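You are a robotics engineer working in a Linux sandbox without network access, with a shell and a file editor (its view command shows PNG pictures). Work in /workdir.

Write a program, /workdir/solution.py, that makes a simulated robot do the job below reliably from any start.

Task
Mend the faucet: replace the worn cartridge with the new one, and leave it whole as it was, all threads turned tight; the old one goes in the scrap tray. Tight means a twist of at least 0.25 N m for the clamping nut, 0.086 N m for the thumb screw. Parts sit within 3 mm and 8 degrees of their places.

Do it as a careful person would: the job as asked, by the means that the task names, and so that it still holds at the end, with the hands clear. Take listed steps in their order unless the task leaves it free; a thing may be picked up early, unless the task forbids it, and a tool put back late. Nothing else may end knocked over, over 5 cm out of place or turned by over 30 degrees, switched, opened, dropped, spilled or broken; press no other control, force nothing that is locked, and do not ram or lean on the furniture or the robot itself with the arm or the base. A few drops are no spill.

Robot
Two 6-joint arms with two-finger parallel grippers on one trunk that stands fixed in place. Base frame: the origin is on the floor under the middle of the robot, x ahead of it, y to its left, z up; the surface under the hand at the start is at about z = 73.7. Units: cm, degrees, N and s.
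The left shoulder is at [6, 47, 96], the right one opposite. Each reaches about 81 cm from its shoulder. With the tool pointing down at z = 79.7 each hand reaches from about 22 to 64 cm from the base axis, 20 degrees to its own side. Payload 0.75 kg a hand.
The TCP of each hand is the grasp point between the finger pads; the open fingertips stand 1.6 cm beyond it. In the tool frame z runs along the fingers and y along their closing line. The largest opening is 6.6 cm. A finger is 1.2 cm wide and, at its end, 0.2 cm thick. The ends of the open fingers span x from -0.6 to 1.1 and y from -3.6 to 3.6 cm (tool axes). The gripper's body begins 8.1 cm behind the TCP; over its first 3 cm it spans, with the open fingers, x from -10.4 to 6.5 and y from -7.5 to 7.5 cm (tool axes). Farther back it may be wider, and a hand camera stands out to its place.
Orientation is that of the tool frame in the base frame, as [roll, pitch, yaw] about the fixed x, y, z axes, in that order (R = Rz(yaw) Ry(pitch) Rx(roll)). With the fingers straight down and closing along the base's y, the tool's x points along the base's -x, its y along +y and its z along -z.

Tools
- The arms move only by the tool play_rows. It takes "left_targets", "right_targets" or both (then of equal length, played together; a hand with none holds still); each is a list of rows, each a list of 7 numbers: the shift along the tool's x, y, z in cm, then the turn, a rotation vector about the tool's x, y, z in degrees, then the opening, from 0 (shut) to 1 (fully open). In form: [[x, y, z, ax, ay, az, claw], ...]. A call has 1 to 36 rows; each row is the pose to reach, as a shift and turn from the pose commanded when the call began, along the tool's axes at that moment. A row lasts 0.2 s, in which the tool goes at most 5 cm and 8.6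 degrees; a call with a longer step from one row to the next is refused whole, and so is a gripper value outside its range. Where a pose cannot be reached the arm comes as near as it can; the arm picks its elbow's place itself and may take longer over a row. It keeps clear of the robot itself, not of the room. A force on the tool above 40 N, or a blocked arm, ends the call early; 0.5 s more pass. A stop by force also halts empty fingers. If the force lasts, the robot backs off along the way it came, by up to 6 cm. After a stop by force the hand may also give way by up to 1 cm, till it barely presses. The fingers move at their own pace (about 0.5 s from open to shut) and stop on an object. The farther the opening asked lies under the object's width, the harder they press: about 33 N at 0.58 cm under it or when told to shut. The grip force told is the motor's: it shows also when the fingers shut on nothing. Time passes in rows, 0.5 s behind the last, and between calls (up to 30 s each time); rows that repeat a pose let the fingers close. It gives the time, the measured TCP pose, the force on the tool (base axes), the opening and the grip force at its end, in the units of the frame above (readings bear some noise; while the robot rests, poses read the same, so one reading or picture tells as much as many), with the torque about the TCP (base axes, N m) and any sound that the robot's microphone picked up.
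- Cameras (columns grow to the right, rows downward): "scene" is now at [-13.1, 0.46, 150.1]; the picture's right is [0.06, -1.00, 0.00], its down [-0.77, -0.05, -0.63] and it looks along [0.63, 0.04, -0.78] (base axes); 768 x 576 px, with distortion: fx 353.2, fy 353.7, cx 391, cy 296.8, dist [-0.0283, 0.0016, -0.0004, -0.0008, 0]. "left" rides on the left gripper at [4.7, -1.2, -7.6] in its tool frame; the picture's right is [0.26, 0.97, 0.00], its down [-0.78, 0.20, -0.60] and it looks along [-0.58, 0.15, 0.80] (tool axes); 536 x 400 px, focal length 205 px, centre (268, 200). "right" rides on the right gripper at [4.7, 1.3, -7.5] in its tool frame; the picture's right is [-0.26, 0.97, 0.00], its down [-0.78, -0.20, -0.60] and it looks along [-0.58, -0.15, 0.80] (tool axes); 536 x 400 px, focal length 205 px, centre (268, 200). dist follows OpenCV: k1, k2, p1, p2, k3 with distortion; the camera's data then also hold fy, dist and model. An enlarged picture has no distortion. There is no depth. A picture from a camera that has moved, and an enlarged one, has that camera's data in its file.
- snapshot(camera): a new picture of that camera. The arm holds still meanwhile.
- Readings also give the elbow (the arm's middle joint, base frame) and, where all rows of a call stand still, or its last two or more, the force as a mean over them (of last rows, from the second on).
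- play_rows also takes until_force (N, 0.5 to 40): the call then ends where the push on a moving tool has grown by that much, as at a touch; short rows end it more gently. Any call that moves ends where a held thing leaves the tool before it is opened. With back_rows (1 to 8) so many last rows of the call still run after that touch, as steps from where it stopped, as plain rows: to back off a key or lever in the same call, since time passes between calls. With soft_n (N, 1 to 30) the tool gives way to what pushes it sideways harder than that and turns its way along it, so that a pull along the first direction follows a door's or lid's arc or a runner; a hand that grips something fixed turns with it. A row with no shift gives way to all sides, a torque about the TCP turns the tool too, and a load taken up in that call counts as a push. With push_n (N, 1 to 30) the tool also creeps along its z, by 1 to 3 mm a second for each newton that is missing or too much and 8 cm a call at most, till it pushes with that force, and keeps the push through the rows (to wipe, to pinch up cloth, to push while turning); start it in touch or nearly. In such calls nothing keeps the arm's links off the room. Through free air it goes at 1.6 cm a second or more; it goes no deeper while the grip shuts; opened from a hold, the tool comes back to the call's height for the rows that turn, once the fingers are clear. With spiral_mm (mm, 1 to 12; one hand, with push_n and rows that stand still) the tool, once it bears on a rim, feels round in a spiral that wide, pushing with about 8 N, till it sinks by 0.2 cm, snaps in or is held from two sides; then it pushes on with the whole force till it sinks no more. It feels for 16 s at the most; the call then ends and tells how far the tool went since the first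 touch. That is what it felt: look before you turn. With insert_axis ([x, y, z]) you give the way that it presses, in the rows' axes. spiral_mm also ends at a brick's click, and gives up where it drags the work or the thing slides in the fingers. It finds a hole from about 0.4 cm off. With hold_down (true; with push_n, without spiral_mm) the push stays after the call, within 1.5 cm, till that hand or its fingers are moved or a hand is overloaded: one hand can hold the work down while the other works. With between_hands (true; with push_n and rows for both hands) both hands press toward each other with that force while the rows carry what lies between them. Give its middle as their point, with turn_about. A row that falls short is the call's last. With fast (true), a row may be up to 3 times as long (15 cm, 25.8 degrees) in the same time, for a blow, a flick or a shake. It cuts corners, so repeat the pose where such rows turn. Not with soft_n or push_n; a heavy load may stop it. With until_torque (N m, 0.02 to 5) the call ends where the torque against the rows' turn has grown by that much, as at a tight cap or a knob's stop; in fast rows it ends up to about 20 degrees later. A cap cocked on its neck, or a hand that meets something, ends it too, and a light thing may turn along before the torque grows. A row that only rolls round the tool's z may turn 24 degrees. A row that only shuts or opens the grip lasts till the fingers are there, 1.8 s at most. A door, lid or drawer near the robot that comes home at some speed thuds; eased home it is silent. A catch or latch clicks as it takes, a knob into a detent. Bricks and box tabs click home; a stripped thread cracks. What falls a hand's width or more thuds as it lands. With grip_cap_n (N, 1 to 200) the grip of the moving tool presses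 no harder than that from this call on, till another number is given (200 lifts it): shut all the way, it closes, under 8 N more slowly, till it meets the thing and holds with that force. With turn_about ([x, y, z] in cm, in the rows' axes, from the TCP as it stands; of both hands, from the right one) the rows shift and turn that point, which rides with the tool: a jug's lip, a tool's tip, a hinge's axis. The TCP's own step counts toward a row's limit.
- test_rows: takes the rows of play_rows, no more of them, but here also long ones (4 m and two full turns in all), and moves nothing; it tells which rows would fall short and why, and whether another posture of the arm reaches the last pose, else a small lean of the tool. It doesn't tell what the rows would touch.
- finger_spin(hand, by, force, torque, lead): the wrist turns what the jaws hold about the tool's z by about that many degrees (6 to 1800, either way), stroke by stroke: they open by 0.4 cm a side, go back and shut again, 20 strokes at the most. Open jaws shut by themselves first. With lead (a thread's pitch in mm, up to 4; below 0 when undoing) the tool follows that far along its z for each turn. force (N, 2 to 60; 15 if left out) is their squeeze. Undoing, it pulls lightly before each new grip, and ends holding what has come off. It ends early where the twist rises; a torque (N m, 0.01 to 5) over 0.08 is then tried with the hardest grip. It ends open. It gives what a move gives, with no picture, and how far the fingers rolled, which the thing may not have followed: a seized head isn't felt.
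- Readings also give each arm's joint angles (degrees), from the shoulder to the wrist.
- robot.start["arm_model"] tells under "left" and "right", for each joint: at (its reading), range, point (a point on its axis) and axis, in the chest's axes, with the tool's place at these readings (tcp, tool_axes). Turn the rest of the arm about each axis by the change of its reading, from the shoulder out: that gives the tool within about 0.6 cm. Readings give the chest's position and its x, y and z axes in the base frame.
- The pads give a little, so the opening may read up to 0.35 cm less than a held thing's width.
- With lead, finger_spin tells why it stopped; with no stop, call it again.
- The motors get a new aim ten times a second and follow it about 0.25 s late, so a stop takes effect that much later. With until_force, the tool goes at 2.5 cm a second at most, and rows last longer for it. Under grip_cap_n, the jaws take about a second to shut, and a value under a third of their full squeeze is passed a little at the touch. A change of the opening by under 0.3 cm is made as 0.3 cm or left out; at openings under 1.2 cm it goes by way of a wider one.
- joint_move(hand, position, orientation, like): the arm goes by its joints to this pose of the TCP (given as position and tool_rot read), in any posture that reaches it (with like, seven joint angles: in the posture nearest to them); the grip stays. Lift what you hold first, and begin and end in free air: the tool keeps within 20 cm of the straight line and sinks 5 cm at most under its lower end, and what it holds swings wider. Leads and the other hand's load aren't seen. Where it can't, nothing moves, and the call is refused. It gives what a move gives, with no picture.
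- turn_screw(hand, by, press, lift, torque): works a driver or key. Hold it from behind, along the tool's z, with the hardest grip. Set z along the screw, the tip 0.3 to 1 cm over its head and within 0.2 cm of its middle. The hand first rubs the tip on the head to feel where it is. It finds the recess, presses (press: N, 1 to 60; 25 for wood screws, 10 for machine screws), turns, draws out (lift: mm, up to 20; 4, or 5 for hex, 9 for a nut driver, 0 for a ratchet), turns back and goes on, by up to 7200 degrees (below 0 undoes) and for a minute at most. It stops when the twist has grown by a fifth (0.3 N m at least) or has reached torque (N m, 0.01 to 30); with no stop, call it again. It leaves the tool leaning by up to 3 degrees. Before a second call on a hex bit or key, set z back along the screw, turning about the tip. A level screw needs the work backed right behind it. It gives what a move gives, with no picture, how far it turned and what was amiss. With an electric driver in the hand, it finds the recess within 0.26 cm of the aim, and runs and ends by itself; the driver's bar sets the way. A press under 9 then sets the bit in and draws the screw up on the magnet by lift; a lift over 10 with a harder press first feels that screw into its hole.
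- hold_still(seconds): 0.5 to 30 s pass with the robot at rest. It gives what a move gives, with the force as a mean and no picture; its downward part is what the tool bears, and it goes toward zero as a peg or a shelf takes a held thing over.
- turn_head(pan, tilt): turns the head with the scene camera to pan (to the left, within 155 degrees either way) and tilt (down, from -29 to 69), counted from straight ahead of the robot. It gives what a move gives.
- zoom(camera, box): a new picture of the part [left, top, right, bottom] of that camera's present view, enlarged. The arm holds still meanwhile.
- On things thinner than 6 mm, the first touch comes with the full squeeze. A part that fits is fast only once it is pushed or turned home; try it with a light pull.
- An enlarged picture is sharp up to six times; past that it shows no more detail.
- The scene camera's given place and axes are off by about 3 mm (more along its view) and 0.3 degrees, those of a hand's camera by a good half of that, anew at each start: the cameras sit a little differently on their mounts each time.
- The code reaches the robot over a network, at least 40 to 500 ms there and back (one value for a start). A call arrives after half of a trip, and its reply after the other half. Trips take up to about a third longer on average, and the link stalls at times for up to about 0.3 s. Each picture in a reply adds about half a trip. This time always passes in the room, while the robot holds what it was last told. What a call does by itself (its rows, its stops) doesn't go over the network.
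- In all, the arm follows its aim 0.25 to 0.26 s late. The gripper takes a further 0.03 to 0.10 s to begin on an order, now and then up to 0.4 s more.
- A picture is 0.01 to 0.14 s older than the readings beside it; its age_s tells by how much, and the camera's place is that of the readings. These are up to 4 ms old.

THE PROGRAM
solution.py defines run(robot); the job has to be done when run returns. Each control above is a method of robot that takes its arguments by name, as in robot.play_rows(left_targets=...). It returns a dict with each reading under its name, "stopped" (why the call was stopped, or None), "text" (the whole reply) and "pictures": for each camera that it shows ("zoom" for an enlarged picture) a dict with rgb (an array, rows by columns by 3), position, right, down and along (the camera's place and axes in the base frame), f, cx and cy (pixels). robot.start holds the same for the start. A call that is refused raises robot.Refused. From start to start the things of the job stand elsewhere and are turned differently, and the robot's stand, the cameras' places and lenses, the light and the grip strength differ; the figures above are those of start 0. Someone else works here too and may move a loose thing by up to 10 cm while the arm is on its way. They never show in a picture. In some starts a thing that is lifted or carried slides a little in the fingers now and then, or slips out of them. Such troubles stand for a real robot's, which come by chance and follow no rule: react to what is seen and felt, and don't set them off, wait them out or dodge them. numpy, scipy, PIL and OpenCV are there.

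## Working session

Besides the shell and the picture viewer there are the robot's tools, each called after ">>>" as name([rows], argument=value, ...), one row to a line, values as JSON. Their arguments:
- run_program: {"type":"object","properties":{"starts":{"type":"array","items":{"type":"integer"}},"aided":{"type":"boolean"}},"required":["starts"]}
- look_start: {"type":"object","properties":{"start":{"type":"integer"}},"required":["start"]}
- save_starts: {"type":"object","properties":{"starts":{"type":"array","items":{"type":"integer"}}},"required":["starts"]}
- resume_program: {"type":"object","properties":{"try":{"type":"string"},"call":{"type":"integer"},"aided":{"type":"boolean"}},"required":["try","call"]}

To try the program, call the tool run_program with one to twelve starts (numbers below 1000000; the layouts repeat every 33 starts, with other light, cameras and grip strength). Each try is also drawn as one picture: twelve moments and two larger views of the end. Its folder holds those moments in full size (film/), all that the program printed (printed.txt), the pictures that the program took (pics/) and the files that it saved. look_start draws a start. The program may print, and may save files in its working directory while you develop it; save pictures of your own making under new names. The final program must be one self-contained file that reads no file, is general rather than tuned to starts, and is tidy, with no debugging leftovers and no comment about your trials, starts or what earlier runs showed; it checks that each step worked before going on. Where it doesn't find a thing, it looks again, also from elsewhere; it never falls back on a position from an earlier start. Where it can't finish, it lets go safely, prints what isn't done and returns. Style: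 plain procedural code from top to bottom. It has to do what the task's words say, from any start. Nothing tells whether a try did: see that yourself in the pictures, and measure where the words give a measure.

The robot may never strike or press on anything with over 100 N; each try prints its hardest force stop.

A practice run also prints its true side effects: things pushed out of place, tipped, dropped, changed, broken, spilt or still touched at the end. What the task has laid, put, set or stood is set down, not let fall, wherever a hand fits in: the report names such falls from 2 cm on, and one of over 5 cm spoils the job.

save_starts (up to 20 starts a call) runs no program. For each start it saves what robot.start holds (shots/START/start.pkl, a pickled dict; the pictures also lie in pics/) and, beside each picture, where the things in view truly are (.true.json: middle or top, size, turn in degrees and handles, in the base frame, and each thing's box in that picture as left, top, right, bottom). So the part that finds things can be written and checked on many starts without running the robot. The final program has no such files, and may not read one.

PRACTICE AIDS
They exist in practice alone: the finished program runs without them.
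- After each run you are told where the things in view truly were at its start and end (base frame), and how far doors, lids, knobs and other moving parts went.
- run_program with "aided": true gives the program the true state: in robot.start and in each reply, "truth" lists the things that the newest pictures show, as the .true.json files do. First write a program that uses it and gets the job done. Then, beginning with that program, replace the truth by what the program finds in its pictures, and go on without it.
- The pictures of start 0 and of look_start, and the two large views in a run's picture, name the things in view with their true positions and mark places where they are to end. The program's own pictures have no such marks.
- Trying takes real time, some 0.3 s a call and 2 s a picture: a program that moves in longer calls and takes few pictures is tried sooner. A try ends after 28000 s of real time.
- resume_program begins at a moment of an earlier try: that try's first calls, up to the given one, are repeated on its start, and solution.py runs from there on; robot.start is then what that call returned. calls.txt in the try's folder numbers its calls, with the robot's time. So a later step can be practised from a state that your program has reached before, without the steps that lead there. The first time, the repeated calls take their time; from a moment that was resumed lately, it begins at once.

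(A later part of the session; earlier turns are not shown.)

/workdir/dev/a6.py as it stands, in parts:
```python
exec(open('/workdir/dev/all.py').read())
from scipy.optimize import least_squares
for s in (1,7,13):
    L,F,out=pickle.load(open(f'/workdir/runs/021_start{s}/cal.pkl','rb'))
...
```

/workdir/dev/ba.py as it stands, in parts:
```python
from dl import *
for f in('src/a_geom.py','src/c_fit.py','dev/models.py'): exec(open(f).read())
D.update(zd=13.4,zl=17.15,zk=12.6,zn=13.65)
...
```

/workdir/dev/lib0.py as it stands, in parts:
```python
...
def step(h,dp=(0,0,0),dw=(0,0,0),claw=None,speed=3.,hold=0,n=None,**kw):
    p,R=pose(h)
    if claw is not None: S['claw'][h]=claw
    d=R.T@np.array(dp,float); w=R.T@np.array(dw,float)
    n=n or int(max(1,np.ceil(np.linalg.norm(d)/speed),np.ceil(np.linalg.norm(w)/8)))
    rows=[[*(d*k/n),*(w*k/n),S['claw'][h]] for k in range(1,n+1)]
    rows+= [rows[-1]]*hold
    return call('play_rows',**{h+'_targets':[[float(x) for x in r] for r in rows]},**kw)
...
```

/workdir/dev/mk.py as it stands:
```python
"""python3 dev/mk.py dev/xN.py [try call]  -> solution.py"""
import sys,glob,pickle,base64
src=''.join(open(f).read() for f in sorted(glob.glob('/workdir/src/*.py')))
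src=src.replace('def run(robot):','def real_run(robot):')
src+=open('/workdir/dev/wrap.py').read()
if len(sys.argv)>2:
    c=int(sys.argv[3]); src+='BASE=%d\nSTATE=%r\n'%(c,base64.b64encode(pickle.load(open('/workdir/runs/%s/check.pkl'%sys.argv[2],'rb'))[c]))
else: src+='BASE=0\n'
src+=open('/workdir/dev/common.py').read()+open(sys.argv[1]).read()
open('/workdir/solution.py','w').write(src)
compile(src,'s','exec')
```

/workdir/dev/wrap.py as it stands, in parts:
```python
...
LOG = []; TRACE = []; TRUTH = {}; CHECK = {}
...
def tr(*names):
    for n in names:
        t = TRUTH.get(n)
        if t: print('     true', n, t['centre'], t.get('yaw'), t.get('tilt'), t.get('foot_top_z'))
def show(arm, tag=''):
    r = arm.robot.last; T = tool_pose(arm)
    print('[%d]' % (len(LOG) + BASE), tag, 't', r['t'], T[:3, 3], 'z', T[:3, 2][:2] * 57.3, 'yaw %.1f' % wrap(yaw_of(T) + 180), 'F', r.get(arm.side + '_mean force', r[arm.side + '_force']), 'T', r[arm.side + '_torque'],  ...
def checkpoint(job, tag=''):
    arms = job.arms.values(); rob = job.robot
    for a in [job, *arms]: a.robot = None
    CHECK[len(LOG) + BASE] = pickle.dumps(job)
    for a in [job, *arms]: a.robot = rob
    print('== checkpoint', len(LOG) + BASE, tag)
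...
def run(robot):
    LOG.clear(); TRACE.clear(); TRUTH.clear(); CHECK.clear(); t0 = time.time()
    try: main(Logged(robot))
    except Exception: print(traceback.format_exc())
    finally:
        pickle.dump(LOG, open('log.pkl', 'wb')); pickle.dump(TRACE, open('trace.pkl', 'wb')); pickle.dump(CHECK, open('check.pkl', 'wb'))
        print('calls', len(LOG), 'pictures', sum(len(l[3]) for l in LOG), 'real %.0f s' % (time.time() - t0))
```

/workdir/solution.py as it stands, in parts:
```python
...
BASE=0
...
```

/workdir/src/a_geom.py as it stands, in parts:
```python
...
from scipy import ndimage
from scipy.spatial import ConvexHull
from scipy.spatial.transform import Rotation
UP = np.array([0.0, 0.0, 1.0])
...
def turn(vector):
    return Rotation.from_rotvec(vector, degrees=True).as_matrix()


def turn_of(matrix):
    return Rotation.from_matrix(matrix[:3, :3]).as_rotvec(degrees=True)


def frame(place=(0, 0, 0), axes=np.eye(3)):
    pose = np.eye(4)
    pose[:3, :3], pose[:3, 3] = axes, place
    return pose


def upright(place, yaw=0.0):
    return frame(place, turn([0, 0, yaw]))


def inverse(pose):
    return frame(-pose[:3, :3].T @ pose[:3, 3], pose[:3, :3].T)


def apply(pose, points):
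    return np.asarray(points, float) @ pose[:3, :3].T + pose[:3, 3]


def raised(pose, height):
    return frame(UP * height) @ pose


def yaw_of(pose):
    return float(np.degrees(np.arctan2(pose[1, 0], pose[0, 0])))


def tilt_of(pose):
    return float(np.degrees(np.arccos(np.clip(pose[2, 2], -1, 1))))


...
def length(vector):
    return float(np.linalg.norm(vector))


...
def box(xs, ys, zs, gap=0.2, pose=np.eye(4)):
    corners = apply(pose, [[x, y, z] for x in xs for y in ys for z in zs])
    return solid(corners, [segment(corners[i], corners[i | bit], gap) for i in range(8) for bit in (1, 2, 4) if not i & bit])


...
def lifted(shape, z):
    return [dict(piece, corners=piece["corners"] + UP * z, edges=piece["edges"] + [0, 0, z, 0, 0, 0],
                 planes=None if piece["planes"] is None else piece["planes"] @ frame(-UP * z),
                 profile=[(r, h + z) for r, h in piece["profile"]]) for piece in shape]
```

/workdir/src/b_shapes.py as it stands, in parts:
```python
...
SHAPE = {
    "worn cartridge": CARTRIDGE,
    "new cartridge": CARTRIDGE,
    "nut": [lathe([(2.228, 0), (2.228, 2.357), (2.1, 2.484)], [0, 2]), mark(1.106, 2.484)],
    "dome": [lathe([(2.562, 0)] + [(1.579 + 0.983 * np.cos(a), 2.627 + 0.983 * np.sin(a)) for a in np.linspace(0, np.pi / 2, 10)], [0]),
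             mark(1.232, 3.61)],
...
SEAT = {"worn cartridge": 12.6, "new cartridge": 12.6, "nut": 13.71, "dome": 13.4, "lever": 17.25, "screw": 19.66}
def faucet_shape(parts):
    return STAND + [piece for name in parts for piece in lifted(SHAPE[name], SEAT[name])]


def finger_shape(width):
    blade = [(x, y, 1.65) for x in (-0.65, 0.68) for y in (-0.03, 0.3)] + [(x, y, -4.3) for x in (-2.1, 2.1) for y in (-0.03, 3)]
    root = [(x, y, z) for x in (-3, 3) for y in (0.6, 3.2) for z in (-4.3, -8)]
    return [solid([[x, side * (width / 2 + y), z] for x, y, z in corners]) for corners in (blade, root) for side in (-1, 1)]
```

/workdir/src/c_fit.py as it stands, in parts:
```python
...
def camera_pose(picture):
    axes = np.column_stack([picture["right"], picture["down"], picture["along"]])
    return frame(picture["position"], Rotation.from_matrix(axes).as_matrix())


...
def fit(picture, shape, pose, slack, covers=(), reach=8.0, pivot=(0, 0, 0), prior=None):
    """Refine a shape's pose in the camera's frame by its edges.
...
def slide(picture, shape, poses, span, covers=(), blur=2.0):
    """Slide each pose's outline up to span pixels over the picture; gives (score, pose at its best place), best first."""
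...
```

```bash
cd /workdir && python3 - <<'E'
s=open('src/a_geom.py').read()
s=s.replace('''    return Rotation.from_rotvec(vector, degrees=True).as_matrix()''','''    return cv2.Rodrigues(np.radians(np.asarray(vector, float)))[0]''')
s=s.replace("from scipy.spatial import ConvexHull","from scipy.optimize import least_squares\nfrom scipy.spatial import ConvexHull")
s=s.replace('''def yaw_of(pose):''','''def turned(pose, vector, centre):
    return frame(centre, turn(vector)) @ frame(-np.asarray(centre)) @ pose


def yaw_of(pose):''')
open('src/a_geom.py','w').write(s)
s=open('src/c_fit.py').read()
s+='''

def search(picture, shape, poses, span, slack, covers=(), pivot=(0, 0, 0), keep=3):
    """The best fit near any of these poses, and its support."""
    fits = []
    for _, pose in slide(picture, shape, poses, span, covers)[:keep]:
        rough = fit(picture, shape, pose, slack, covers, 6, pivot)[0]
        fits.append(fit(picture, shape, rough, slack, covers, 3, pivot, pose))
    return max(fits, key=lambda item: item[1], default=(poses[0], 0.0))
'''
open('src/c_fit.py','w').write(s)
s=open('src/b_shapes.py').read()
s+='''

def hand_shape(width):
    return finger_shape(width) + [box((-10.9, 7), (-8, 8), (-22, -7.6)), box((3, 7), (-3.2, 3.2), (-10, -6.3))]


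def points_of(shape, pose):
    return apply(pose, np.vstack([np.vstack([piece["corners"], piece["edges"][::3, :3]]) for piece in shape]))
'''
open('src/b_shapes.py','w').write(s)
E
cat > src/d_arm.py <<'E'


# ---------------------------------------------------------------- the arms
# arm.aim is the commanded pose and arm.angles are the joints as read. arm.errors tell how the arm truly differs:
# six joint offsets, a shift of its foot, and a shift and turn of its camera. All other poses are true ones.

FULL_WIDTH = 6.6
FLANGE = turn([0, 90, 0])
STIFFNESS = np.array([75.0, 460, 400, 18, 65, 18])  # N cm per degree


def chain(arm, angles):
    """The tool's pose at these joint angles, and each joint's axis and place."""
    axes, place, joints = np.eye(3), arm.shoulder, []
    for angle, axis, link in zip(angles, (2, 1, 1, 0, 1, 0), (0, arm.links[0], arm.links[1], 0, 0, arm.links[2])):
        joints.append((axes[:, axis], place))
        axes = axes @ turn(np.eye(3)[axis] * angle)
        place = place + axes[:, 0] * link
    return frame(place, axes @ FLANGE), joints


def joint_angles(arm, pose):
    upper, fore, hand = arm.links
    wrist = pose[:3, 3] - hand * pose[:3, 2] - arm.shoulder
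    elbow = np.arccos(np.clip((wrist @ wrist - upper ** 2 - fore ** 2) / (2 * upper * fore), -1, 1))
    lift = np.arctan2(wrist[2], np.hypot(*wrist[:2])) + np.arctan2(fore * np.sin(elbow), upper + fore * np.cos(elbow))
    heading = np.arctan2(wrist[1], wrist[0])
    rest = turn([0, np.degrees(lift - elbow), 0]) @ turn([0, 0, -np.degrees(heading)]) @ pose[:3, :3] @ FLANGE.T
    return np.degrees([heading, -lift, elbow, np.arctan2(rest[1, 0], -rest[2, 0]),
                       np.arccos(np.clip(rest[0, 0], -1, 1)), np.arctan2(rest[0, 1], rest[0, 2])])


def make_arm(robot, side):
    model = robot.start["arm_model"][side]
    chest = frame(robot.start["chest position"], np.transpose(robot.start["chest axes"]))
    corners = apply(chest, [model["point"][1], model["point"][3], model["point"][5], model["tcp"]])
    arm = SimpleNamespace(robot=robot, side=side, shoulder=corners[0], links=np.linalg.norm(np.diff(corners, axis=0), axis=1),
                          errors=np.zeros(15), sightings=[], opening=FULL_WIDTH, aim=None, held=None, hold=None,
                          lag=np.array([[-0.2, -1.65, -0.8, -0.12, -0.2, -0.3], [0.15, -0.3, 0.0, 0.12, 0.15, 0.2]]))
    note(arm, robot.start)
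    tool, joints = chain(arm, arm.angles)
    arm.camera = arm.mount = inverse(tool) @ camera_pose(robot.start["pictures"][side])
    arm.limits = np.array([sorted(angle + np.sign(axis @ chest[:3, :3] @ model["axis"][j]) * (np.array(model["range"][j]) - model["at"][j]))
                           for j, angle, (axis, _) in zip((0, 1, 3, 4, 5, 6), arm.angles, joints)]).T
    return arm


def note(arm, reply):
    axes = Rotation.from_euler("xyz", reply[arm.side + "_tool_rot"], degrees=True).as_matrix()
    arm.angles = joint_angles(arm, frame(reply[arm.side + "_position"], axes))
    arm.width, arm.torque = reply[arm.side + "_grip_width"], np.array(reply[arm.side + "_torque"])
    return reply


def true_pose(arm, angles, errors):
    return frame(errors[6:9]) @ chain(arm, angles + errors[:6])[0]


def tool_pose(arm):
    return true_pose(arm, arm.angles, arm.errors)


def angles_for(arm, pose):
    return joint_angles(arm, frame(-arm.errors[6:9]) @ pose) - arm.errors[:6]


def reaches(arm, pose):
    angles = angles_for(arm, pose)
    return angles[2] > 24 and angles[4] > 20 and (angles > arm.limits[0] + 4).all() and (angles < arm.limits[1] - 4).all()


def heading_to(arm, place):
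    return float(np.degrees(np.arctan2(place[1] - arm.shoulder[1], place[0] - arm.shoulder[0])))


def pointing_down(place, yaw=0.0, lean=0.0):
    """The tool facing along yaw with its camera behind it, and its fingers swung forward from the vertical by lean."""
    return frame(place, turn([0, 0, yaw]) @ turn([0, 180 - lean, 0]))


def swing_to(arm, pose):
    """Go by the joints; for free air only."""
    arm.aim = chain(arm, angles_for(arm, pose) + arm.lag.mean(axis=0))[0]
    note(arm, arm.robot.joint_move(hand=arm.side, position=arm.aim[:3, 3].tolist(),
                                   orientation=Rotation.from_matrix(arm.aim[:3, :3]).as_euler("xyz", degrees=True).tolist()))


def between(start, goal, step, swing):
    """Poses on the straight way to the goal, at most step cm and swing degrees apart."""
    shift, rotation = goal[:3, 3] - start[:3, 3], turn_of(inverse(start) @ goal)
    count = max(1, int(np.ceil(max(length(shift) / step, length(rotation) / swing))))
    return [frame(start[:3, 3] + shift * k / count, start[:3, :3] @ turn(rotation * k / count)) for k in range(1, count + 1)]


def play(arm, aims):
    """Command these poses one after the other; tells whether the robot let all of them run."""
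    aims = [pose for a, b in zip([arm.aim] + aims, aims) for pose in between(a, b, 6, 24)]
    for first in range(0, len(aims), 36):
        steps = [inverse(arm.aim) @ pose for pose in aims[first:first + 36]]
        rows = [np.r_[step[:3, 3], turn_of(step), arm.opening / FULL_WIDTH].tolist() for step in steps]
        if note(arm, arm.robot.play_rows(fast=True, **{arm.side + "_targets": rows}))["stopped"]:
            swing_to(arm, tool_pose(arm))
            return False
        arm.aim = aims[first:first + 36][-1]
    return True


def follow(arm, path, push=None):
    """Lead the tool along these poses, commanding each joint ahead by the lag that its friction and load give it.

    With push, the tool may be in touch and bears down by that many newtons; without, the lags are learnt anew at the end.
    """
    last, way, aims = arm.angles, np.zeros(6), []
    for pose in path:
        angles = angles_for(arm, pose)
        way, last = np.clip(way + (angles - last) / 0.08, -1, 1), angles
        order = angles + arm.lag.mean(axis=0) + way * (arm.lag[1] - arm.lag[0]) / 2
        if push:
            order -= [push * np.cross(axis, pose[:3, 3] - place)[2] for axis, place in chain(arm, angles)[1]] / STIFFNESS
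        aims.append(chain(arm, order)[0])
    start = arm.angles  # dev
    done = play(arm, aims + aims[-1:])
    TRACE.append((arm.side, start, last, way, order, arm.angles, push, len(path), len(LOG) + BASE))  # dev
    if done and push is None:
        for j in np.flatnonzero((abs(way) == 1) & (abs(last - arm.angles) < 1.5)):
            arm.lag[int(way[j] > 0), j] += 0.6 * (last - arm.angles)[j]
    return done


def move(arm, goal, step=3.0, push=None):
    return follow(arm, between(tool_pose(arm), goal, step, 10), push)


def settle(arm, goal, within=0.08):
    for _ in range(7):
        miss = (tool_pose(arm) - goal)[:3, 3] * [1, 1, 0.5]
        if length(miss) < within and length(turn_of(inverse(goal) @ tool_pose(arm))) < 0.8:
            return
        move(arm, goal, 1.0)


def set_grip(arm, opening, force=200):
    arm.opening = opening
    note(arm, arm.robot.play_rows(grip_cap_n=force, **{arm.side + "_targets": [[0, 0, 0, 0, 0, 0, opening / FULL_WIDTH]] * 2}))
E
cat > src/e_look.py <<'E'


# ---------------------------------------------------------------- looking with a hand's camera

ERROR_SIZES = np.array([1, 0.7, 0.7, 3, 3, 2, 0.4, 0.4, 0.4, 0.2, 0.2, 0.15, 0.2, 0.2, 0.2])


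def hand_picture(arm):
    return arm.robot.snapshot(camera=arm.side)["pictures"][arm.side]


def seen_from(arm, pose):
    return inverse(tool_pose(arm) @ arm.camera) @ pose


def finger_cover(arm):
    return finger_shape(arm.width), inverse(arm.camera)


def shape_of(job, name):
    """A part's shape, with the screw where that rides in the lever."""
    return SHAPE[name] + (lifted(SHAPE["screw"], 2.41) if name == "lever" and job.screw_in_lever else [])


def sight(job, arm, picture=None):
    """Tell from the faucet in the hand's picture where the hand truly is, and correct the arm's errors by that."""
    picture = picture or hand_picture(arm)
    covers = [finger_cover(arm)] + ([(shape_of(job, arm.held), inverse(arm.camera) @ arm.hold)] if arm.held else [])
    doubt = (-4, 0, 4) if len(arm.sightings) < 2 else (0,)
    guesses = [seen_from(arm, turned(job.faucet, [x, y, z], tool_pose(arm)[:3, 3])) for x in doubt for y in doubt for z in doubt]
    pose, support = search(picture, faucet_shape(job.mounted), guesses, 20, [1, 1, 1, 5, 5, 5], covers, (0, 0, 15))
    if support < 0.52:
        print("   sight failed %.2f" % support)  # dev
        return False
    arm.sightings.append((arm.angles, job.faucet @ inverse(pose)))

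    def misses(errors):
        camera = frame(errors[9:12], turn(errors[12:])) @ arm.mount
        gaps = [inverse(true_pose(arm, angles, errors)) @ seen @ inverse(camera) for angles, seen in arm.sightings]
        return np.hstack([errors / ERROR_SIZES / 2] + [np.r_[gap[:3, 3] / 0.08, turn_of(gap) / 0.4] for gap in gaps])

    before = misses(arm.errors)[-6:] * [.08, .08, .08, .4, .4, .4]  # dev
    arm.errors = least_squares(misses, arm.errors, loss="soft_l1", x_scale=ERROR_SIZES, max_nfev=25, ftol=1e-4).x
    arm.camera = frame(arm.errors[9:12], turn(arm.errors[12:])) @ arm.mount
    print("   sight %.2f" % support, before, misses(arm.errors)[-6:] * [.08, .08, .08, .4, .4, .4])  # dev
    return True


def check_hold(job, arm):
    """Measure anew how the held part lies in the fingers; tells whether it was seen there."""
    shape, centre = shape_of(job, arm.held), apply(inverse(arm.hold), [0, 0, 1])
    guesses = [inverse(arm.camera) @ turned(arm.hold, [0, a, 0], [0, 0, 1]) for a in (0, -6, 6, -12, 12)]
    pose, support = search(hand_picture(arm), shape, guesses, 14, [0.4, 0.4, 0.4, 4, 4, 5], [finger_cover(arm)], centre, 2)
    print("   hold %s %.2f" % (arm.held, support), (arm.camera @ pose)[:3, 3], "change", (arm.camera @ pose - arm.hold)[:3, 3], turn_of(arm.camera @ pose @ inverse(arm.hold)))  # dev
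    if support > 0.45:
        arm.hold = arm.camera @ pose
    return support > 0.45


def look_at_loose(job, arm, name, span):
    """Measure anew where a part stands on the table; tells whether it was seen near its known place."""
    turns = (0, -10, 10) if name not in ROUND else (0,)
    guesses = [seen_from(arm, job.loose[name] @ upright(0, a)) for a in turns]
    pose, support = search(hand_picture(arm), shape_of(job, name), guesses, span, [1, 1, 0.5, 1.5, 1.5, 10], [finger_cover(arm)], (0, 0, TIP[name] + 1), 2)
    pose = tool_pose(arm) @ arm.camera @ pose
    print("   loose %s %.2f" % (name, support), pose[:3, 3], "change", (pose - job.loose[name])[:3, 3], turn_of(pose @ inverse(job.loose[name])))  # dev
    if support > 0.45:
        job.loose[name] = upright(apply(pose, UP * (TIP[name] + 1)) - UP * (TIP[name] + 1), yaw_of(pose))
    return support > 0.45
E
cat > src/g_plan.py <<'E'


# ---------------------------------------------------------------- choosing grips and ways

ROUND = ("nut", "dome", "screw")
TIP = {"worn cartridge": 4.6, "new cartridge": 4.6, "nut": 0.55, "dome": 0.7, "lever": 0.45, "screw": 0.25}  # fingertips over the foot
WIDTH = {"worn cartridge": 0.98, "new cartridge": 0.98, "nut": 4.42, "dome": 5.05, "lever": 3.8, "screw": 1.74}
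LEANS = (0, 10, 18, 25, 32, 38, 44, 50)


def open_width(name):
    return min(WIDTH[name] + 2.2, FULL_WIDTH)


def grip_on(name, yaw, lean):
    """The tool's pose in the part's frame, with the middle of the pads on the part's axis."""
    height = TIP[name] + 0.6 * np.cos(np.radians(lean)) + 0.65 * abs(np.sin(np.radians(lean)))
    return pointing_down(UP * height, yaw, lean) @ frame([0, 0, -1])


def seat_of(job, name):
    return raised(job.faucet, SEAT[name])


def faucet_top(job):
    return points_of(faucet_shape(job.mounted), job.faucet)[:, 2].max()


def obstacles(job):
    things = [(faucet_shape(job.mounted), job.faucet), *job.fixtures, *[(shape_of(job, name), pose) for name, pose in job.loose.items()]]
    return np.vstack([points_of(shape, pose) for shape, pose in things])


def clearance(shape, pose, points):
    local = apply(inverse(pose), points)
    return min((local @ piece["planes"][:, :3].T + piece["planes"][:, 3]).max(axis=1).min() for piece in shape if piece["planes"] is not None)


def strain(job, arm, hand, tool, points, rise):
    """How awkward it is to work at this pose and to rise from it; infinite where that can't be done."""
    if not (reaches(arm, tool) and reaches(arm, raised(tool, rise))):
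        return np.inf
    room = min(clearance(hand, raised(tool, height), points) for height in (0, rise / 2, rise))
    if room < 0.1 or apply(tool, np.vstack([piece["corners"] for piece in hand[2:]]))[:, 2].min() < job.faucet[2, 3] + 0.5:
        return np.inf
    angles = angles_for(arm, tool)
    return (angles[5] / 110) ** 4 + (angles[3] / 45) ** 2 + (180 - tilt_of(tool)) / 20 + 1 / (room + 0.3) + 20 / angles[2]


def rise_from(job, name, pose):
    """How far the hand rises straight up from a part's place: over the faucet's top where it sits on the faucet."""
    return 22.4 - SEAT[name] - TIP[name] if length((pose - job.faucet)[:2, 3]) < 1 else 6.0


def plan_grip(job, arm, name, source, targets):
    """The easiest grip to take a part from source to one of the targets, as (strain, grip, target)."""
    yaws = range(0, 360, 90) if "cartridge" in name else range(0, 360, 20)
    if name == "lever":
        yaws = [side + a for side in (0, 180) for a in range(-45, 46, 15)]
    hand, points, best = hand_shape(open_width(name)), obstacles(job), (np.inf, None, None)
    for lean in LEANS:
        for yaw in yaws:
            grip = grip_on(name, yaw, lean)
            first = strain(job, arm, hand, source @ grip, points, rise_from(job, name, source)) if best[0] > lean / 10 else np.inf
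            for target in targets if first + lean / 20 < best[0] else ():
                total = first + strain(job, arm, hand, target @ grip, points, rise_from(job, name, target))
                best = min(best, (total, grip, target), key=lambda item: item[0])
    return best


def plan_strokes(job, arm, name):
    """The least lean that leaves the hand room to turn a threaded part, and the yaws between which it can go."""
    seat, hand, points = seat_of(job, name), hand_shape(open_width(name)), obstacles(job)
    middle = heading_to(arm, seat[:3, 3]) - yaw_of(seat)
    choices = []
    for lean in LEANS:
        if strain(job, arm, hand, seat @ grip_on(name, middle, lean), points, rise_from(job, name, seat)) < np.inf:
            ends = [middle, middle]
            for end, way in enumerate((-5, 5)):
                while abs(ends[end] - middle) < 88 and strain(job, arm, hand, seat @ grip_on(name, ends[end] + way, lean), points, 1.5) < np.inf:
                    ends[end] += way
            choices.append((lean, *ends))
    return max(choices, key=lambda item: min(item[2] - item[1], 100) - item[0], default=None)


def travel(job, arm, goal):
    """Rise over the faucet's top, swing across and come down to the goal."""
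    start = tool_pose(arm)
    below = 1.9 if not arm.held else start[2, 3] - points_of(SHAPE[arm.held], start @ arm.hold)[:, 2].min()
    level = faucet_top(job) + below + 1.5
    ends = []
    for pose in (start, goal):
        pose = raised(pose, max(level - pose[2, 3], 0))
        inward = np.r_[arm.shoulder[:2] - pose[:2, 3], 0]
        while angles_for(arm, pose)[2] < 12:
            pose = frame(0.3 * inward / length(inward)) @ pose
        ends.append(pose)
    first, last = (angles_for(arm, pose) for pose in ends)
    count = int(max(length((ends[1] - ends[0])[:3, 3]) / 3, abs(last - first).max() / 12)) + 2
    across = [true_pose(arm, first + (last - first) * share, arm.errors) for share in (1 - np.cos(np.linspace(0, np.pi, count + 1)[1:])) / 2]
    across = [raised(pose, max(level - pose[2, 3], 0)) for pose in across]
    return follow(arm, between(start, ends[0], 3, 10) + across + between(ends[1], goal, 3, 10))
E
cat > src/h_steps.py <<'E'


# ---------------------------------------------------------------- handling the parts

PITCH = {"nut": 0.15, "screw": 0.07}
ENTRY = {"new cartridge": 1.96, "nut": 2.1, "dome": 2.8, "lever": 1.95}  # over its seat, a part first meets a narrow fit


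def height_over(arm, pose):
    return (tool_pose(arm) @ arm.hold - pose)[2, 3]


def grasp(arm, name, pose, force=200):
    set_grip(arm, 0, force)
    arm.held, arm.hold = name, inverse(tool_pose(arm)) @ pose
    show(arm, "grasp " + name)  # dev
    return abs(arm.width - WIDTH[name] + 0.1) < 0.35


def release(arm):
    move(arm, tool_pose(arm), push=0)
    set_grip(arm, open_width(arm.held))
    arm.held = None


def lower(arm, target, floor):
    """Let the held part down toward the target in light steps, till it bears on something or is floor cm over the target."""
    while True:
        before = height_over(arm, target)
        move(arm, raised(target, before - 0.6) @ inverse(arm.hold), 0.3, push=0)
        height = height_over(arm, target)
        print("      lower", (tool_pose(arm) @ arm.hold - target)[:3, 3])  # dev
        if before - height < 0.15 or height < floor:
            return height


def reach_mounted(job, arm, name, grip):
    tool = seat_of(job, name) @ grip
    set_grip(arm, FULL_WIDTH)
    above = raised(tool, max(faucet_top(job) + 1.2 - seat_of(job, name)[2, 3] - TIP[name], 2))
    travel(job, arm, above)
    sight(job, arm)
    settle(arm, above, 0.2)
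    move(arm, tool, 1.0)
    settle(arm, tool, 0.12)


def swivel(arm, seat, name, lean, first, last, push=None, rate=20):
    count = int(np.ceil(abs(last - first) / (rate if lean == 0 else min(rate, 8))))
    return follow(arm, [seat @ grip_on(name, yaw, lean) for yaw in np.linspace(first, last, count + 1)[1:]], push)


def unscrew(job, arm, name):
    lean, low, high = plan_strokes(job, arm, name)
    print("strokes", name, lean, low, high)  # dev
    reach_mounted(job, arm, name, grip_on(name, low, lean))
    turns = 0
    while turns < 8:
        seat = raised(seat_of(job, name), min(turns, 3.4) * PITCH[name])
        grasp(arm, name, seat)
        turns += (high - low) / 360
        seat = raised(seat_of(job, name), min(turns, 3.4) * PITCH[name])
        swivel(arm, seat, name, lean, low, high, 0, 15)
        show(arm, "turned %.2f" % turns); tr(TRUE_NAME[name])  # dev
        if turns > 3.2:
            before = tool_pose(arm)
            move(arm, raised(before, 0.7), 0.3, push=0)
            rise = (tool_pose(arm) - before)[2, 3]
            show(arm, "pulled %.2f" % rise); tr(TRUE_NAME[name])  # dev
            if rise > 0.3:
                return seat @ grip_on(name, high, lean)
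        release(arm)
        swivel(arm, seat, name, lean, high, low)
        settle(arm, seat @ grip_on(name, low, lean), 0.15)


def lift_off(job, arm, name):
    """Draw the held part straight up off the faucet."""
    start = tool_pose(arm)
    job.mounted.remove(name)
    for pull in (0, 6, 12, 18, 24):
        move(arm, raised(start, 0.9), 0.3, push=-pull)
        show(arm, "pull %d" % pull); tr(TRUE_NAME[name])  # dev
        if (tool_pose(arm) - start)[2, 3] > 0.45:
            break
    move(arm, raised(start, faucet_top(job) + 1.2 - (start @ arm.hold)[2, 3]), 0.6, push=0)
    check_hold(job, arm)
    tr(TRUE_NAME[name])  # dev


def set_down(job, arm, target):
    name = arm.held
    travel(job, arm, raised(target, 2.5) @ inverse(arm.hold))
    check_hold(job, arm)
    move(arm, raised(target, 0.9) @ inverse(arm.hold), 0.8)
    lower(arm, target, -2)
    pose = tool_pose(arm) @ arm.hold
    job.loose[name] = upright(pose[:3, 3], yaw_of(pose))
    release(arm)
    print("set down", name, pose[:3, 3]); tr(TRUE_NAME[name])  # dev
    move(arm, raised(tool_pose(arm), 4), 1.0)


def pick_up(job, arm, name, grip):
    set_grip(arm, FULL_WIDTH)
    travel(job, arm, raised(job.loose[name] @ grip, 5.5))
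    look_at_loose(job, arm, name, 40)
    set_grip(arm, open_width(name))
    settle(arm, raised(job.loose[name] @ grip, 4), 0.25)
    move(arm, raised(job.loose[name] @ grip, 0.5), 1.0)
    look_at_loose(job, arm, name, 16)
    settle(arm, job.loose[name] @ grip, 0.12)
    grasp(arm, name, job.loose.pop(name))
    move(arm, raised(tool_pose(arm), 3), 0.8, push=0)
    check_hold(job, arm)
    tr(TRUE_NAME[name])  # dev


def insert(job, arm, target, rest):
    """Bring the held part down onto the faucet, till it is at most rest cm over its seat."""
    name = arm.held
    travel(job, arm, raised(target, faucet_top(job) + 1.0 - target[2, 3]) @ inverse(arm.hold))
    check_hold(job, arm)
    settle(arm, raised(target, faucet_top(job) + 0.6 - target[2, 3]) @ inverse(arm.hold), 0.15)
    for attempt in range(9):
        aside = frame(0.13 * np.sqrt(max(attempt - 1, 0)) * turn([0, 0, 137.5 * attempt])[0]) @ target
        settle(arm, raised(aside, ENTRY[name] + 0.45) @ inverse(arm.hold))
        height = lower(arm, aside, 0.1)
        print("   insert", name, attempt, "%.2f" % height); tr(TRUE_NAME[name])  # dev
        check_hold(job, arm)
        if height_over(arm, target) < rest:
            return True
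        move(arm, raised(aside, ENTRY[name] + 0.45) @ inverse(arm.hold), 0.5, push=0)
    return False
E
cat > dev/common.py <<'E'
TRUE_NAME = {'screw': 'thumb screw', 'lever': 'faucet lever', 'dome': 'dome shroud', 'nut': 'clamping nut', 'worn cartridge': 'worn cartridge', 'new cartridge': 'new cartridge'}
def true_faucet():
    d = TRUTH['dome shroud']
    return upright([*d['centre'][:2], d['foot_top_z'][0] - 13.4], d['yaw'] + 90)
def true_loose(n):
    d = TRUTH[n]
    return upright([*d['centre'][:2], d['foot_top_z'][0]], d['yaw'] + 90)
E
cat > dev/x5.py <<'E'
def main(robot):
    L, R = make_arm(robot, 'left'), make_arm(robot, 'right')
    job = SimpleNamespace(robot=robot, arms={'left': L, 'right': R}, mounted=['worn cartridge', 'nut', 'dome', 'lever', 'screw'], loose={}, fixtures=[([box((0, 19), (-60, 60), (74, 83), 0.5)], np.eye(4))], screw_in_lever=True)
    swing_to(R, pointing_down([30, -45, 112])); swing_to(L, pointing_down([32, 45, 110]))
    robot.snapshot(camera='scene')
    job.faucet = F = true_faucet(); job.loose['new cartridge'] = true_loose('new cartridge')
    lean, low, high = plan_strokes(job, L, 'screw')
    travel(job, L, raised(seat_of(job, 'screw') @ grip_on('screw', (low + high) / 2, lean), 4)); sight(job, L)
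    travel(job, L, raised(seat_of(job, 'screw') @ grip_on('screw', high, lean), 2.5)); sight(job, L)
    tool = unscrew(job, L, 'screw')
    move(L, raised(tool, -.1), .3, push=0); release(L); tr('thumb screw')
    spots = {'lever': (10, 21), 'dome': (10, 31), 'nut': (0, 31), 'worn cartridge': (-8, 31)}
    for name in ('lever', 'dome', 'nut', 'worn cartridge'):
        targets = [F @ upright([*spots[name], 0], a) for a in ((0,) if name == 'lever' else range(0, 360, 45))]
        if name == 'nut':
            unscrew(job, L, name)
            target = min(targets, key=lambda t: strain(job, L, hand_shape(6.6), t @ inverse(L.hold), obstacles(job), 6))
        else:
            t0 = time.time(); c, grip, target = plan_grip(job, L, name, seat_of(job, name), targets); print('plan', c, time.time() - t0)
            reach_mounted(job, L, name, grip); grasp(L, name, seat_of(job, name))
        if name == 'lever': job.mounted.remove('screw')
        lift_off(job, L, name)
        set_down(job, L, target)
    checkpoint(job, 'stripped')
    name = 'new cartridge'
    c, grip, target = plan_grip(job, L, name, job.loose[name], [seat_of(job, name)]); print('plan', c, grip)
    pick_up(job, L, name, grip)
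    checkpoint(job, 'cartridge held')
    insert(job, L, target, 0.3); release(L); job.mounted.append(name); tr(name)
    name = 'nut'
    lean, low, high = plan_strokes(job, L, name)
    c, grip, target = plan_grip(job, L, name, job.loose[name], [seat_of(job, name) @ upright(0, a) for a in range(0, 360, 45)])
    pick_up(job, L, name, grip)
    checkpoint(job, 'nut held')
    insert(job, L, target, 0.7)
    checkpoint(job, 'nut on')
    print(L.errors)
E
python3 dev/mk.py dev/x5.py
```

```text
(no output)
```

>>> run_program(starts=[0,7,13], aided=true)

```text
start 0: the program ran to its end; ended at 432 s after 283 calls; force stops 0; side effects: tp nut is still touched; picture: runs/022_start0/film.png
truly, at the start (base frame, cm): new cartridge middle [24.6, 6.8, 77.0], turned -55.0 degrees; faucet lever middle [35.5, 14.4, 92.4], turned -96.0 degrees; dome shroud middle [38.8, 14.0, 88.8], turned -96.0 degrees; thumb screw middle [38.8, 14.0, 93.4], turned -96.0 degrees; scrap top [33.6, -10.4, 74.1], turned 138.0 degrees; scrap tray middle [33.6, -10.4, 75.1], turned 138.0 degrees; leaflet middle [58.4, -4.1, 86.9], turned -107.0 degrees; drilled block middle [26.0, 35.5, 74.8], turned -96.0 degrees
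truly, at the end (base frame, cm): new cartridge middle [38.9, 14.0, 89.6], turned -98.0 degrees; faucet lever middle [48.0, 34.1, 75.2], turned -96.0 degrees; clamping nut middle [38.5, 14.4, 91.6], turned -5.0 degrees; dome shroud middle [52.4, 43.6, 75.4], turned -5.0 degrees; thumb screw middle [51.3, 33.7, 76.2], turned 82.0 degrees; worn cartridge middle [32.6, 46.1, 77.0], turned -104.0 degrees; scrap top [33.6, -10.4, 74.1], turned 138.0 degrees; leaflet middle [58.4, -4.1, 86.9], turned -107.0 degrees; drilled block middle [26.0, 35.5, 74.8], turned -96.0 degrees; scrap tray middle [33.6, -10.4, 75.1], turned 138.0 degrees; dehumidifier switch middle [39.9, -47.4, 72.9], turned to -0.0 degrees (shut 0.0, open 50.0)
truly, parts that move: dehumidifier switch turns from 0 (shut) to 50 (open) degrees: -0 at the start, -0 to -0 on the way, -0 at the end
 1.75]
      lower [-0.18 -0.17  1.19]
      lower [-0.16 -0.2   1.03]
      lower [-0.16 -0.19  0.82]
      lower [-0.17 -0.22  0.7 ]
   insert new cartridge 5 0.70
     true new cartridge [38.9, 13.9, 90.1] -96.0 1 [86.8, 93.5]
   hold new cartridge 0.71 [ 0.05 -0.02  5.74] change [ 0.01 -0.01 -0.07] [ 0.06 -0.22  0.18]
      lower [-0.03 -0.08  2.27]
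      lower [ 0.04 -0.14  2.26]
   insert new cartridge 6 2.26
     true new cartridge [38.8, 13.6, 91.6] -96.0 1 [88.3, 94.9]
   hold new cartridge 0.70 [ 0.06 -0.01  5.79] change [0.02 0.01 0.05] [-0.18  0.5  -0.28]
      lower [ 0.05 -0.08  2.14]
      lower [ 0.09 -0.26  1.79]
      lower [ 0.06 -0.23  1.23]
      lower [ 0.08 -0.24  1.09]
   insert new cartridge 7 1.09
     true new cartridge [38.8, 14.0, 90.5] -96.0 0 [87.2, 93.8]
   hold new cartridge 0.68 [-0.01  0.04  5.83] change [-0.07  0.04  0.04] [-0.1  -0.44 -1.36]
      lower [-0.25  0.04  1.65]
      lower [-0.24  0.04  1.18]
      lower [-0.22  0.04  0.99]
      lower [-0.22  0.02  0.89]
   insert new cartridge 8 0.89
     true new cartridge [38.9, 13.9, 90.3] -97.0 1 [87.0, 93.7]
   hold new cartridge 0.60 [-0.05  0.04  6.34] change [-0.04  0.    0.51] [-1.2  -2.72  1.79]
     true new cartridge [38.5, 13.2, 90.7] -97.0 19 [86.9, 94.5]
   loose nut 0.65 [42.04 44.88 73.69] change [-0.05  0.02  0.17] [-0.24  0.23  0.01]
   loose nut 0.71 [42.03 44.84 73.65] change [-0.02 -0.05 -0.04] [ 0.43  0.17 -0.26]
[259] grasp nut t 403.2 [42.   44.82 75.83] z [-0.02 -0.07] yaw 9.0 F [4.61, 0.05, 1.11] T [-0.03, 0.23, 0.05] w 4.41 32.6
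   hold nut 0.74 [-0.   -0.01  2.19] change [ 0.03 -0.01  0.  ] [-0.26 -0.12  0.01]
     true clamping nut [42.4, 44.8, 78.2] 41.0 0 [76.9, 79.4]
== checkpoint 261 nut held
   hold nut 0.72 [ 0.01 -0.    2.21] change [0.01 0.   0.02] [ 0.08  0.32 -0.01]
      lower [ 0.08 -0.07  2.52]
   insert nut 0 2.52
     true clamping nut [38.6, 14.2, 91.9] -10.0 32 [89.3, 94.5]
   hold nut 0.43 [0.49 0.16 1.6 ] change [ 0.49  0.16 -0.6 ] [-4.34 -8.99 -0.92]
      lower [ 0.06 -0.13  2.1 ]
      lower [ 0.12 -0.23  1.6 ]
      lower [ 0.16 -0.11  1.28]
      lower [ 0.14 -0.12  0.52]
      lower [ 0.07 -0.04 -0.59]
   insert nut 1 -0.59
     true clamping nut [38.5, 14.4, 91.6] -5.0 35 [88.8, 94.4]
   hold nut 0.35 [ 0.24 -0.19  2.56] change [ 0.23 -0.18  0.36] [ -1.36 -12.8   -0.43]
== checkpoint 283 nut on
[-0.1   0.08 -0.11  0.95  0.56 -2.24 -0.02 -0.16 -0.11 -0.06 -0.03  0.01  0.13 -0.14 -0.02]
calls 283 pictures 35 real 400 s

start 7: the program ran to its end; ended at 578 s after 391 calls; force stops 50, the hardest at 51 N; side effects: tp new is still touched; picture: runs/022_start7/film.png
truly, at the start (base frame, cm): new cartridge middle [34.1, 4.7, 76.6], turned 155.0 degrees; faucet lever middle [34.9, 18.9, 92.1], turned -87.0 degrees; dome shroud middle [38.2, 19.1, 88.5], turned -87.0 degrees; thumb screw middle [38.2, 19.1, 93.1], turned -87.0 degrees; scrap top [37.8, -13.0, 73.7], turned 3.0 degrees; scrap tray middle [37.8, -13.0, 74.7], turned 3.0 degrees; drilled block middle [22.3, 38.3, 74.4], turned -87.0 degrees; leaflet middle [64.5, -2.3, 86.6], turned -85.0 degrees
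truly, at the end (base frame, cm): new cartridge middle [38.3, 19.1, 89.2], turned -85.0 degrees; faucet lever middle [43.9, 40.3, 74.9], turned -87.0 degrees; clamping nut middle [37.1, 51.5, 74.6], turned 51.0 degrees; dome shroud middle [46.8, 50.4, 75.1], turned 3.0 degrees; thumb screw middle [47.3, 40.4, 75.9], turned 93.0 degrees; worn cartridge middle [28.4, 49.5, 76.6], turned -84.0 degrees; scrap top [37.8, -13.0, 73.7], turned 3.0 degrees; drilled block middle [22.3, 38.3, 74.4], turned -87.0 degrees; leaflet middle [64.5, -2.3, 86.6], turned -85.0 degrees; scrap tray middle [37.8, -13.0, 74.7], turned 3.0 degrees; dehumidifier switch middle [48.7, -41.5, 72.6], turned to -0.0 degrees (shut 0.0, open 50.0)
truly, parts that move: dehumidifier switch turns from 0 (shut) to 50 (open) degrees: -0 at the start, -0 to -0 on the way, -0 at the end
 passed its limit at 40 N (the readings are from after the stop); the commanded pose is now the measured one []
      lower [0.25 0.02 4.97]
   insert nut 6 4.97
     true clamping nut [37.1, 51.5, 74.6] 51.0 0 [73.3, 75.9]
   hold nut 0.25 [-0.21 -0.73  2.5 ] change [-0.2  -0.74  0.28] [  2.02 -10.36   0.71]
   [362] play_rows stopped in row 6 (left hand): the force on the tool passed its limit at 46 N (the readings are from after the stop); the commanded pose is now the measured one []
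   [364] play_rows stopped in row 4 (left hand): the force on the tool passed its limit at 40 N (the readings are from after the stop); the commanded pose is now the measured one []
   [370] play_rows stopped in row 2 (left hand): the force on the tool passed its limit at 40 N (the readings are from after the stop); the commanded pose is now the measured one []
      lower [ 0.02 -0.19  5.  ]
   insert nut 7 5.00
     true clamping nut [37.1, 51.5, 74.6] 51.0 0 [73.3, 75.9]
   hold nut 0.31 [-0.21 -0.41  2.38] change [-0.2  -0.43  0.17] [  3.5  -11.9    0.84]
   [375] play_rows stopped in row 5 (left hand): the force on the tool passed its limit at 42 N (the readings are from after the stop); the commanded pose is now the measured one []
   [378] play_rows stopped in row 4 (left hand): the force on the tool passed its limit at 40 N (the readings are from after the stop); the commanded pose is now the measured one []
   [380] play_rows stopped in row 4 (left hand): the force on the tool passed its limit at 40 N (the readings are from after the stop); the commanded pose is now the measured one []
   [383] play_rows stopped in row 4 (left hand): the force on the tool passed its limit at 41 N (the readings are from after the stop); the commanded pose is now the measured one []
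   [385] play_rows stopped in row 4 (left hand): the force on the tool passed its limit at 40 N (the readings are from after the stop); the commanded pose is now the measured one []
      lower [-0.12  0.04  4.95]
   insert nut 8 4.95
     true clamping nut [37.1, 51.5, 74.6] 51.0 0 [73.3, 75.9]
   hold nut 0.29 [ 0.12 -0.75  2.49] change [ 0.13 -0.76  0.27] [ 4.15 -7.65  0.95]
   [390] play_rows stopped in row 6 (left hand): the force on the tool passed its limit at 47 N (the readings are from after the stop); the commanded pose is now the measured one []
== checkpoint 391 nut on
[ 0.46  0.04 -0.55 -0.59  1.76 -0.52  0.26 -0.04 -0.17  0.16  0.05  0.01 -0.25  0.05 -0.01]
calls 391 pictures 41 real 505 s

start 13: the program ran to its end; ended at 462 s after 225 calls; force stops 0; side effects: tp nut is still touched; picture: runs/022_start13/film.png
truly, at the start (base frame, cm): new cartridge middle [36.1, 0.1, 76.8], turned -124.0 degrees; faucet lever middle [34.6, 13.5, 92.2], turned -94.0 degrees; dome shroud middle [37.9, 13.3, 88.6], turned -94.0 degrees; thumb screw middle [37.9, 13.3, 93.2], turned -94.0 degrees; scrap top [33.8, -18.5, 73.9], turned -4.0 degrees; scrap tray middle [33.8, -18.5, 74.9], turned -4.0 degrees; drilled block middle [24.2, 34.2, 74.6], turned -94.0 degrees; leaflet middle [63.7, -3.2, 86.7], turned -88.0 degrees
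truly, at the end (base frame, cm): new cartridge middle [37.9, 13.3, 89.9], turned -91.0 degrees; faucet lever middle [46.2, 33.7, 75.0], turned -94.0 degrees; clamping nut middle [37.9, 13.3, 89.0], turned -6.0 degrees; dome shroud middle [50.1, 43.5, 75.2], turned -2.0 degrees; thumb screw middle [49.5, 33.5, 76.0], turned -100.0 degrees; worn cartridge middle [32.2, 44.5, 76.8], turned -94.0 degrees; scrap top [33.8, -18.5, 73.9], turned -4.0 degrees; drilled block middle [24.2, 34.2, 74.6], turned -94.0 degrees; leaflet middle [63.7, -3.2, 86.7], turned -88.0 degrees; scrap tray middle [33.8, -18.5, 74.9], turned -4.0 degrees; dehumidifier switch middle [41.4, -48.1, 72.7], turned to -0.0 degrees (shut 0.0, open 50.0)
truly, parts that move: dehumidifier switch turns from 0 (shut) to 50 (open) degrees: -0 at the start, -0 to -0 on the way, -0 at the end
0.53 [-0.07  0.13  6.7 ] change [-0.08  0.03  0.21] [-1.68 -5.25 -1.82]
      lower [-0.01 -0.    0.36]
      lower [-0.08 -0.12 -0.27]
      lower [ 0.07 -0.06 -0.48]
      lower [ 0.32 -0.05 -0.47]
set down worn cartridge [32.4  44.73 73.03]
     true worn cartridge [32.2, 44.5, 76.8] -94.0 0 [73.5, 80.1]
== checkpoint 170 stripped
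plan 2.3145560311512035 [[-1.   0.   0.  -0. ]
 [ 0.   1.   0.   0. ]
 [-0.   0.  -1.   6.2]
 [ 0.   0.   0.   1. ]]
   loose new cartridge 0.63 [36.03 -0.03 73.5 ] change [-0.07 -0.13 -0.  ] [-0.44 -0.32 -3.89]
   loose new cartridge 0.64 [36.01 -0.03 73.57] change [ 0.01 -0.04  0.07] [-0.67 -0.55  5.09]
[185] grasp new cartridge t 390.4 [35.9   0.05 79.67] z [-0.21  0.13] yaw -32.8 F [-0.45, 0.78, -2.03] T [-0.19, -0.23, -0.02] w 0.92 33.2
   hold new cartridge 0.44 [-1.   -0.14  6.32] change [-0.92 -0.15  0.22] [  3.8  -11.65  -3.33]
     true new cartridge [36.0, 0.2, 79.8] -124.0 0 [76.4, 83.1]
== checkpoint 187 cartridge held
   hold new cartridge 0.60 [-0.17 -0.09  5.95] change [-0.09 -0.1  -0.15] [ 0.46 -1.01  2.92]
      lower [-0.01  0.    2.08]
      lower [-0.03 -0.03  1.65]
      lower [-0.03 -0.01  1.17]
      lower [ 0.05 -0.1   0.92]
      lower [ 0.03 -0.11  0.81]
   insert new cartridge 0 0.81
     true new cartridge [38.0, 13.3, 90.1] -91.0 1 [86.7, 93.4]
   hold new cartridge 0.55 [-0.35  0.06  6.56] change [-0.17  0.14  0.61] [-2.64 -4.06  3.42]
     true new cartridge [38.0, 13.3, 90.1] -91.0 1 [86.7, 93.4]
   loose nut 0.75 [40.28 44.26 73.6 ] change [-0.03  0.01  0.13] [-0.    0.4  -0.02]
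   loose nut 0.76 [40.27 44.25 73.56] change [-0.02 -0.01 -0.04] [ 0.57  0.04 -0.04]
[210] grasp nut t 434.3 [40.26 44.12 75.61] z [-0.23 -0.29] yaw -9.2 F [-2.23, 0.07, 2.32] T [0.14, 0.18, -0.03] w 4.35 32.8
   hold nut 0.73 [ 0.02 -0.01  2.07] change [ 0.02 -0.13  0.02] [-0.06  0.19  0.27]
     true clamping nut [40.4, 44.0, 78.4] 39.0 1 [77.1, 79.7]
== checkpoint 212 nut held
   hold nut 0.72 [ 0.02 -0.01  2.08] change [ 0.01 -0.    0.01] [ 0.18  0.11 -0.  ]
      lower [0.03 0.04 1.86]
      lower [0.03 0.04 1.21]
      lower [0.02 0.01 0.72]
      lower [0.03 0.01 0.56]
      lower [ 0.04 -0.02  0.55]
   insert nut 0 0.55
     true clamping nut [37.9, 13.3, 89.0] -6.0 0 [87.7, 90.2]
   hold nut 0.58 [ 0.01 -0.03  2.05] change [-0.01 -0.02 -0.04] [ 0.32 -0.32 -0.  ]
== checkpoint 225 nut on
[ 0.93 -0.04  0.21 -2.82 -0.34 -0.1   0.    0.25  0.06  0.26  0.07  0.01 -0.12 -0.21 -0.  ]
calls 225 pictures 26 real 353 s
```

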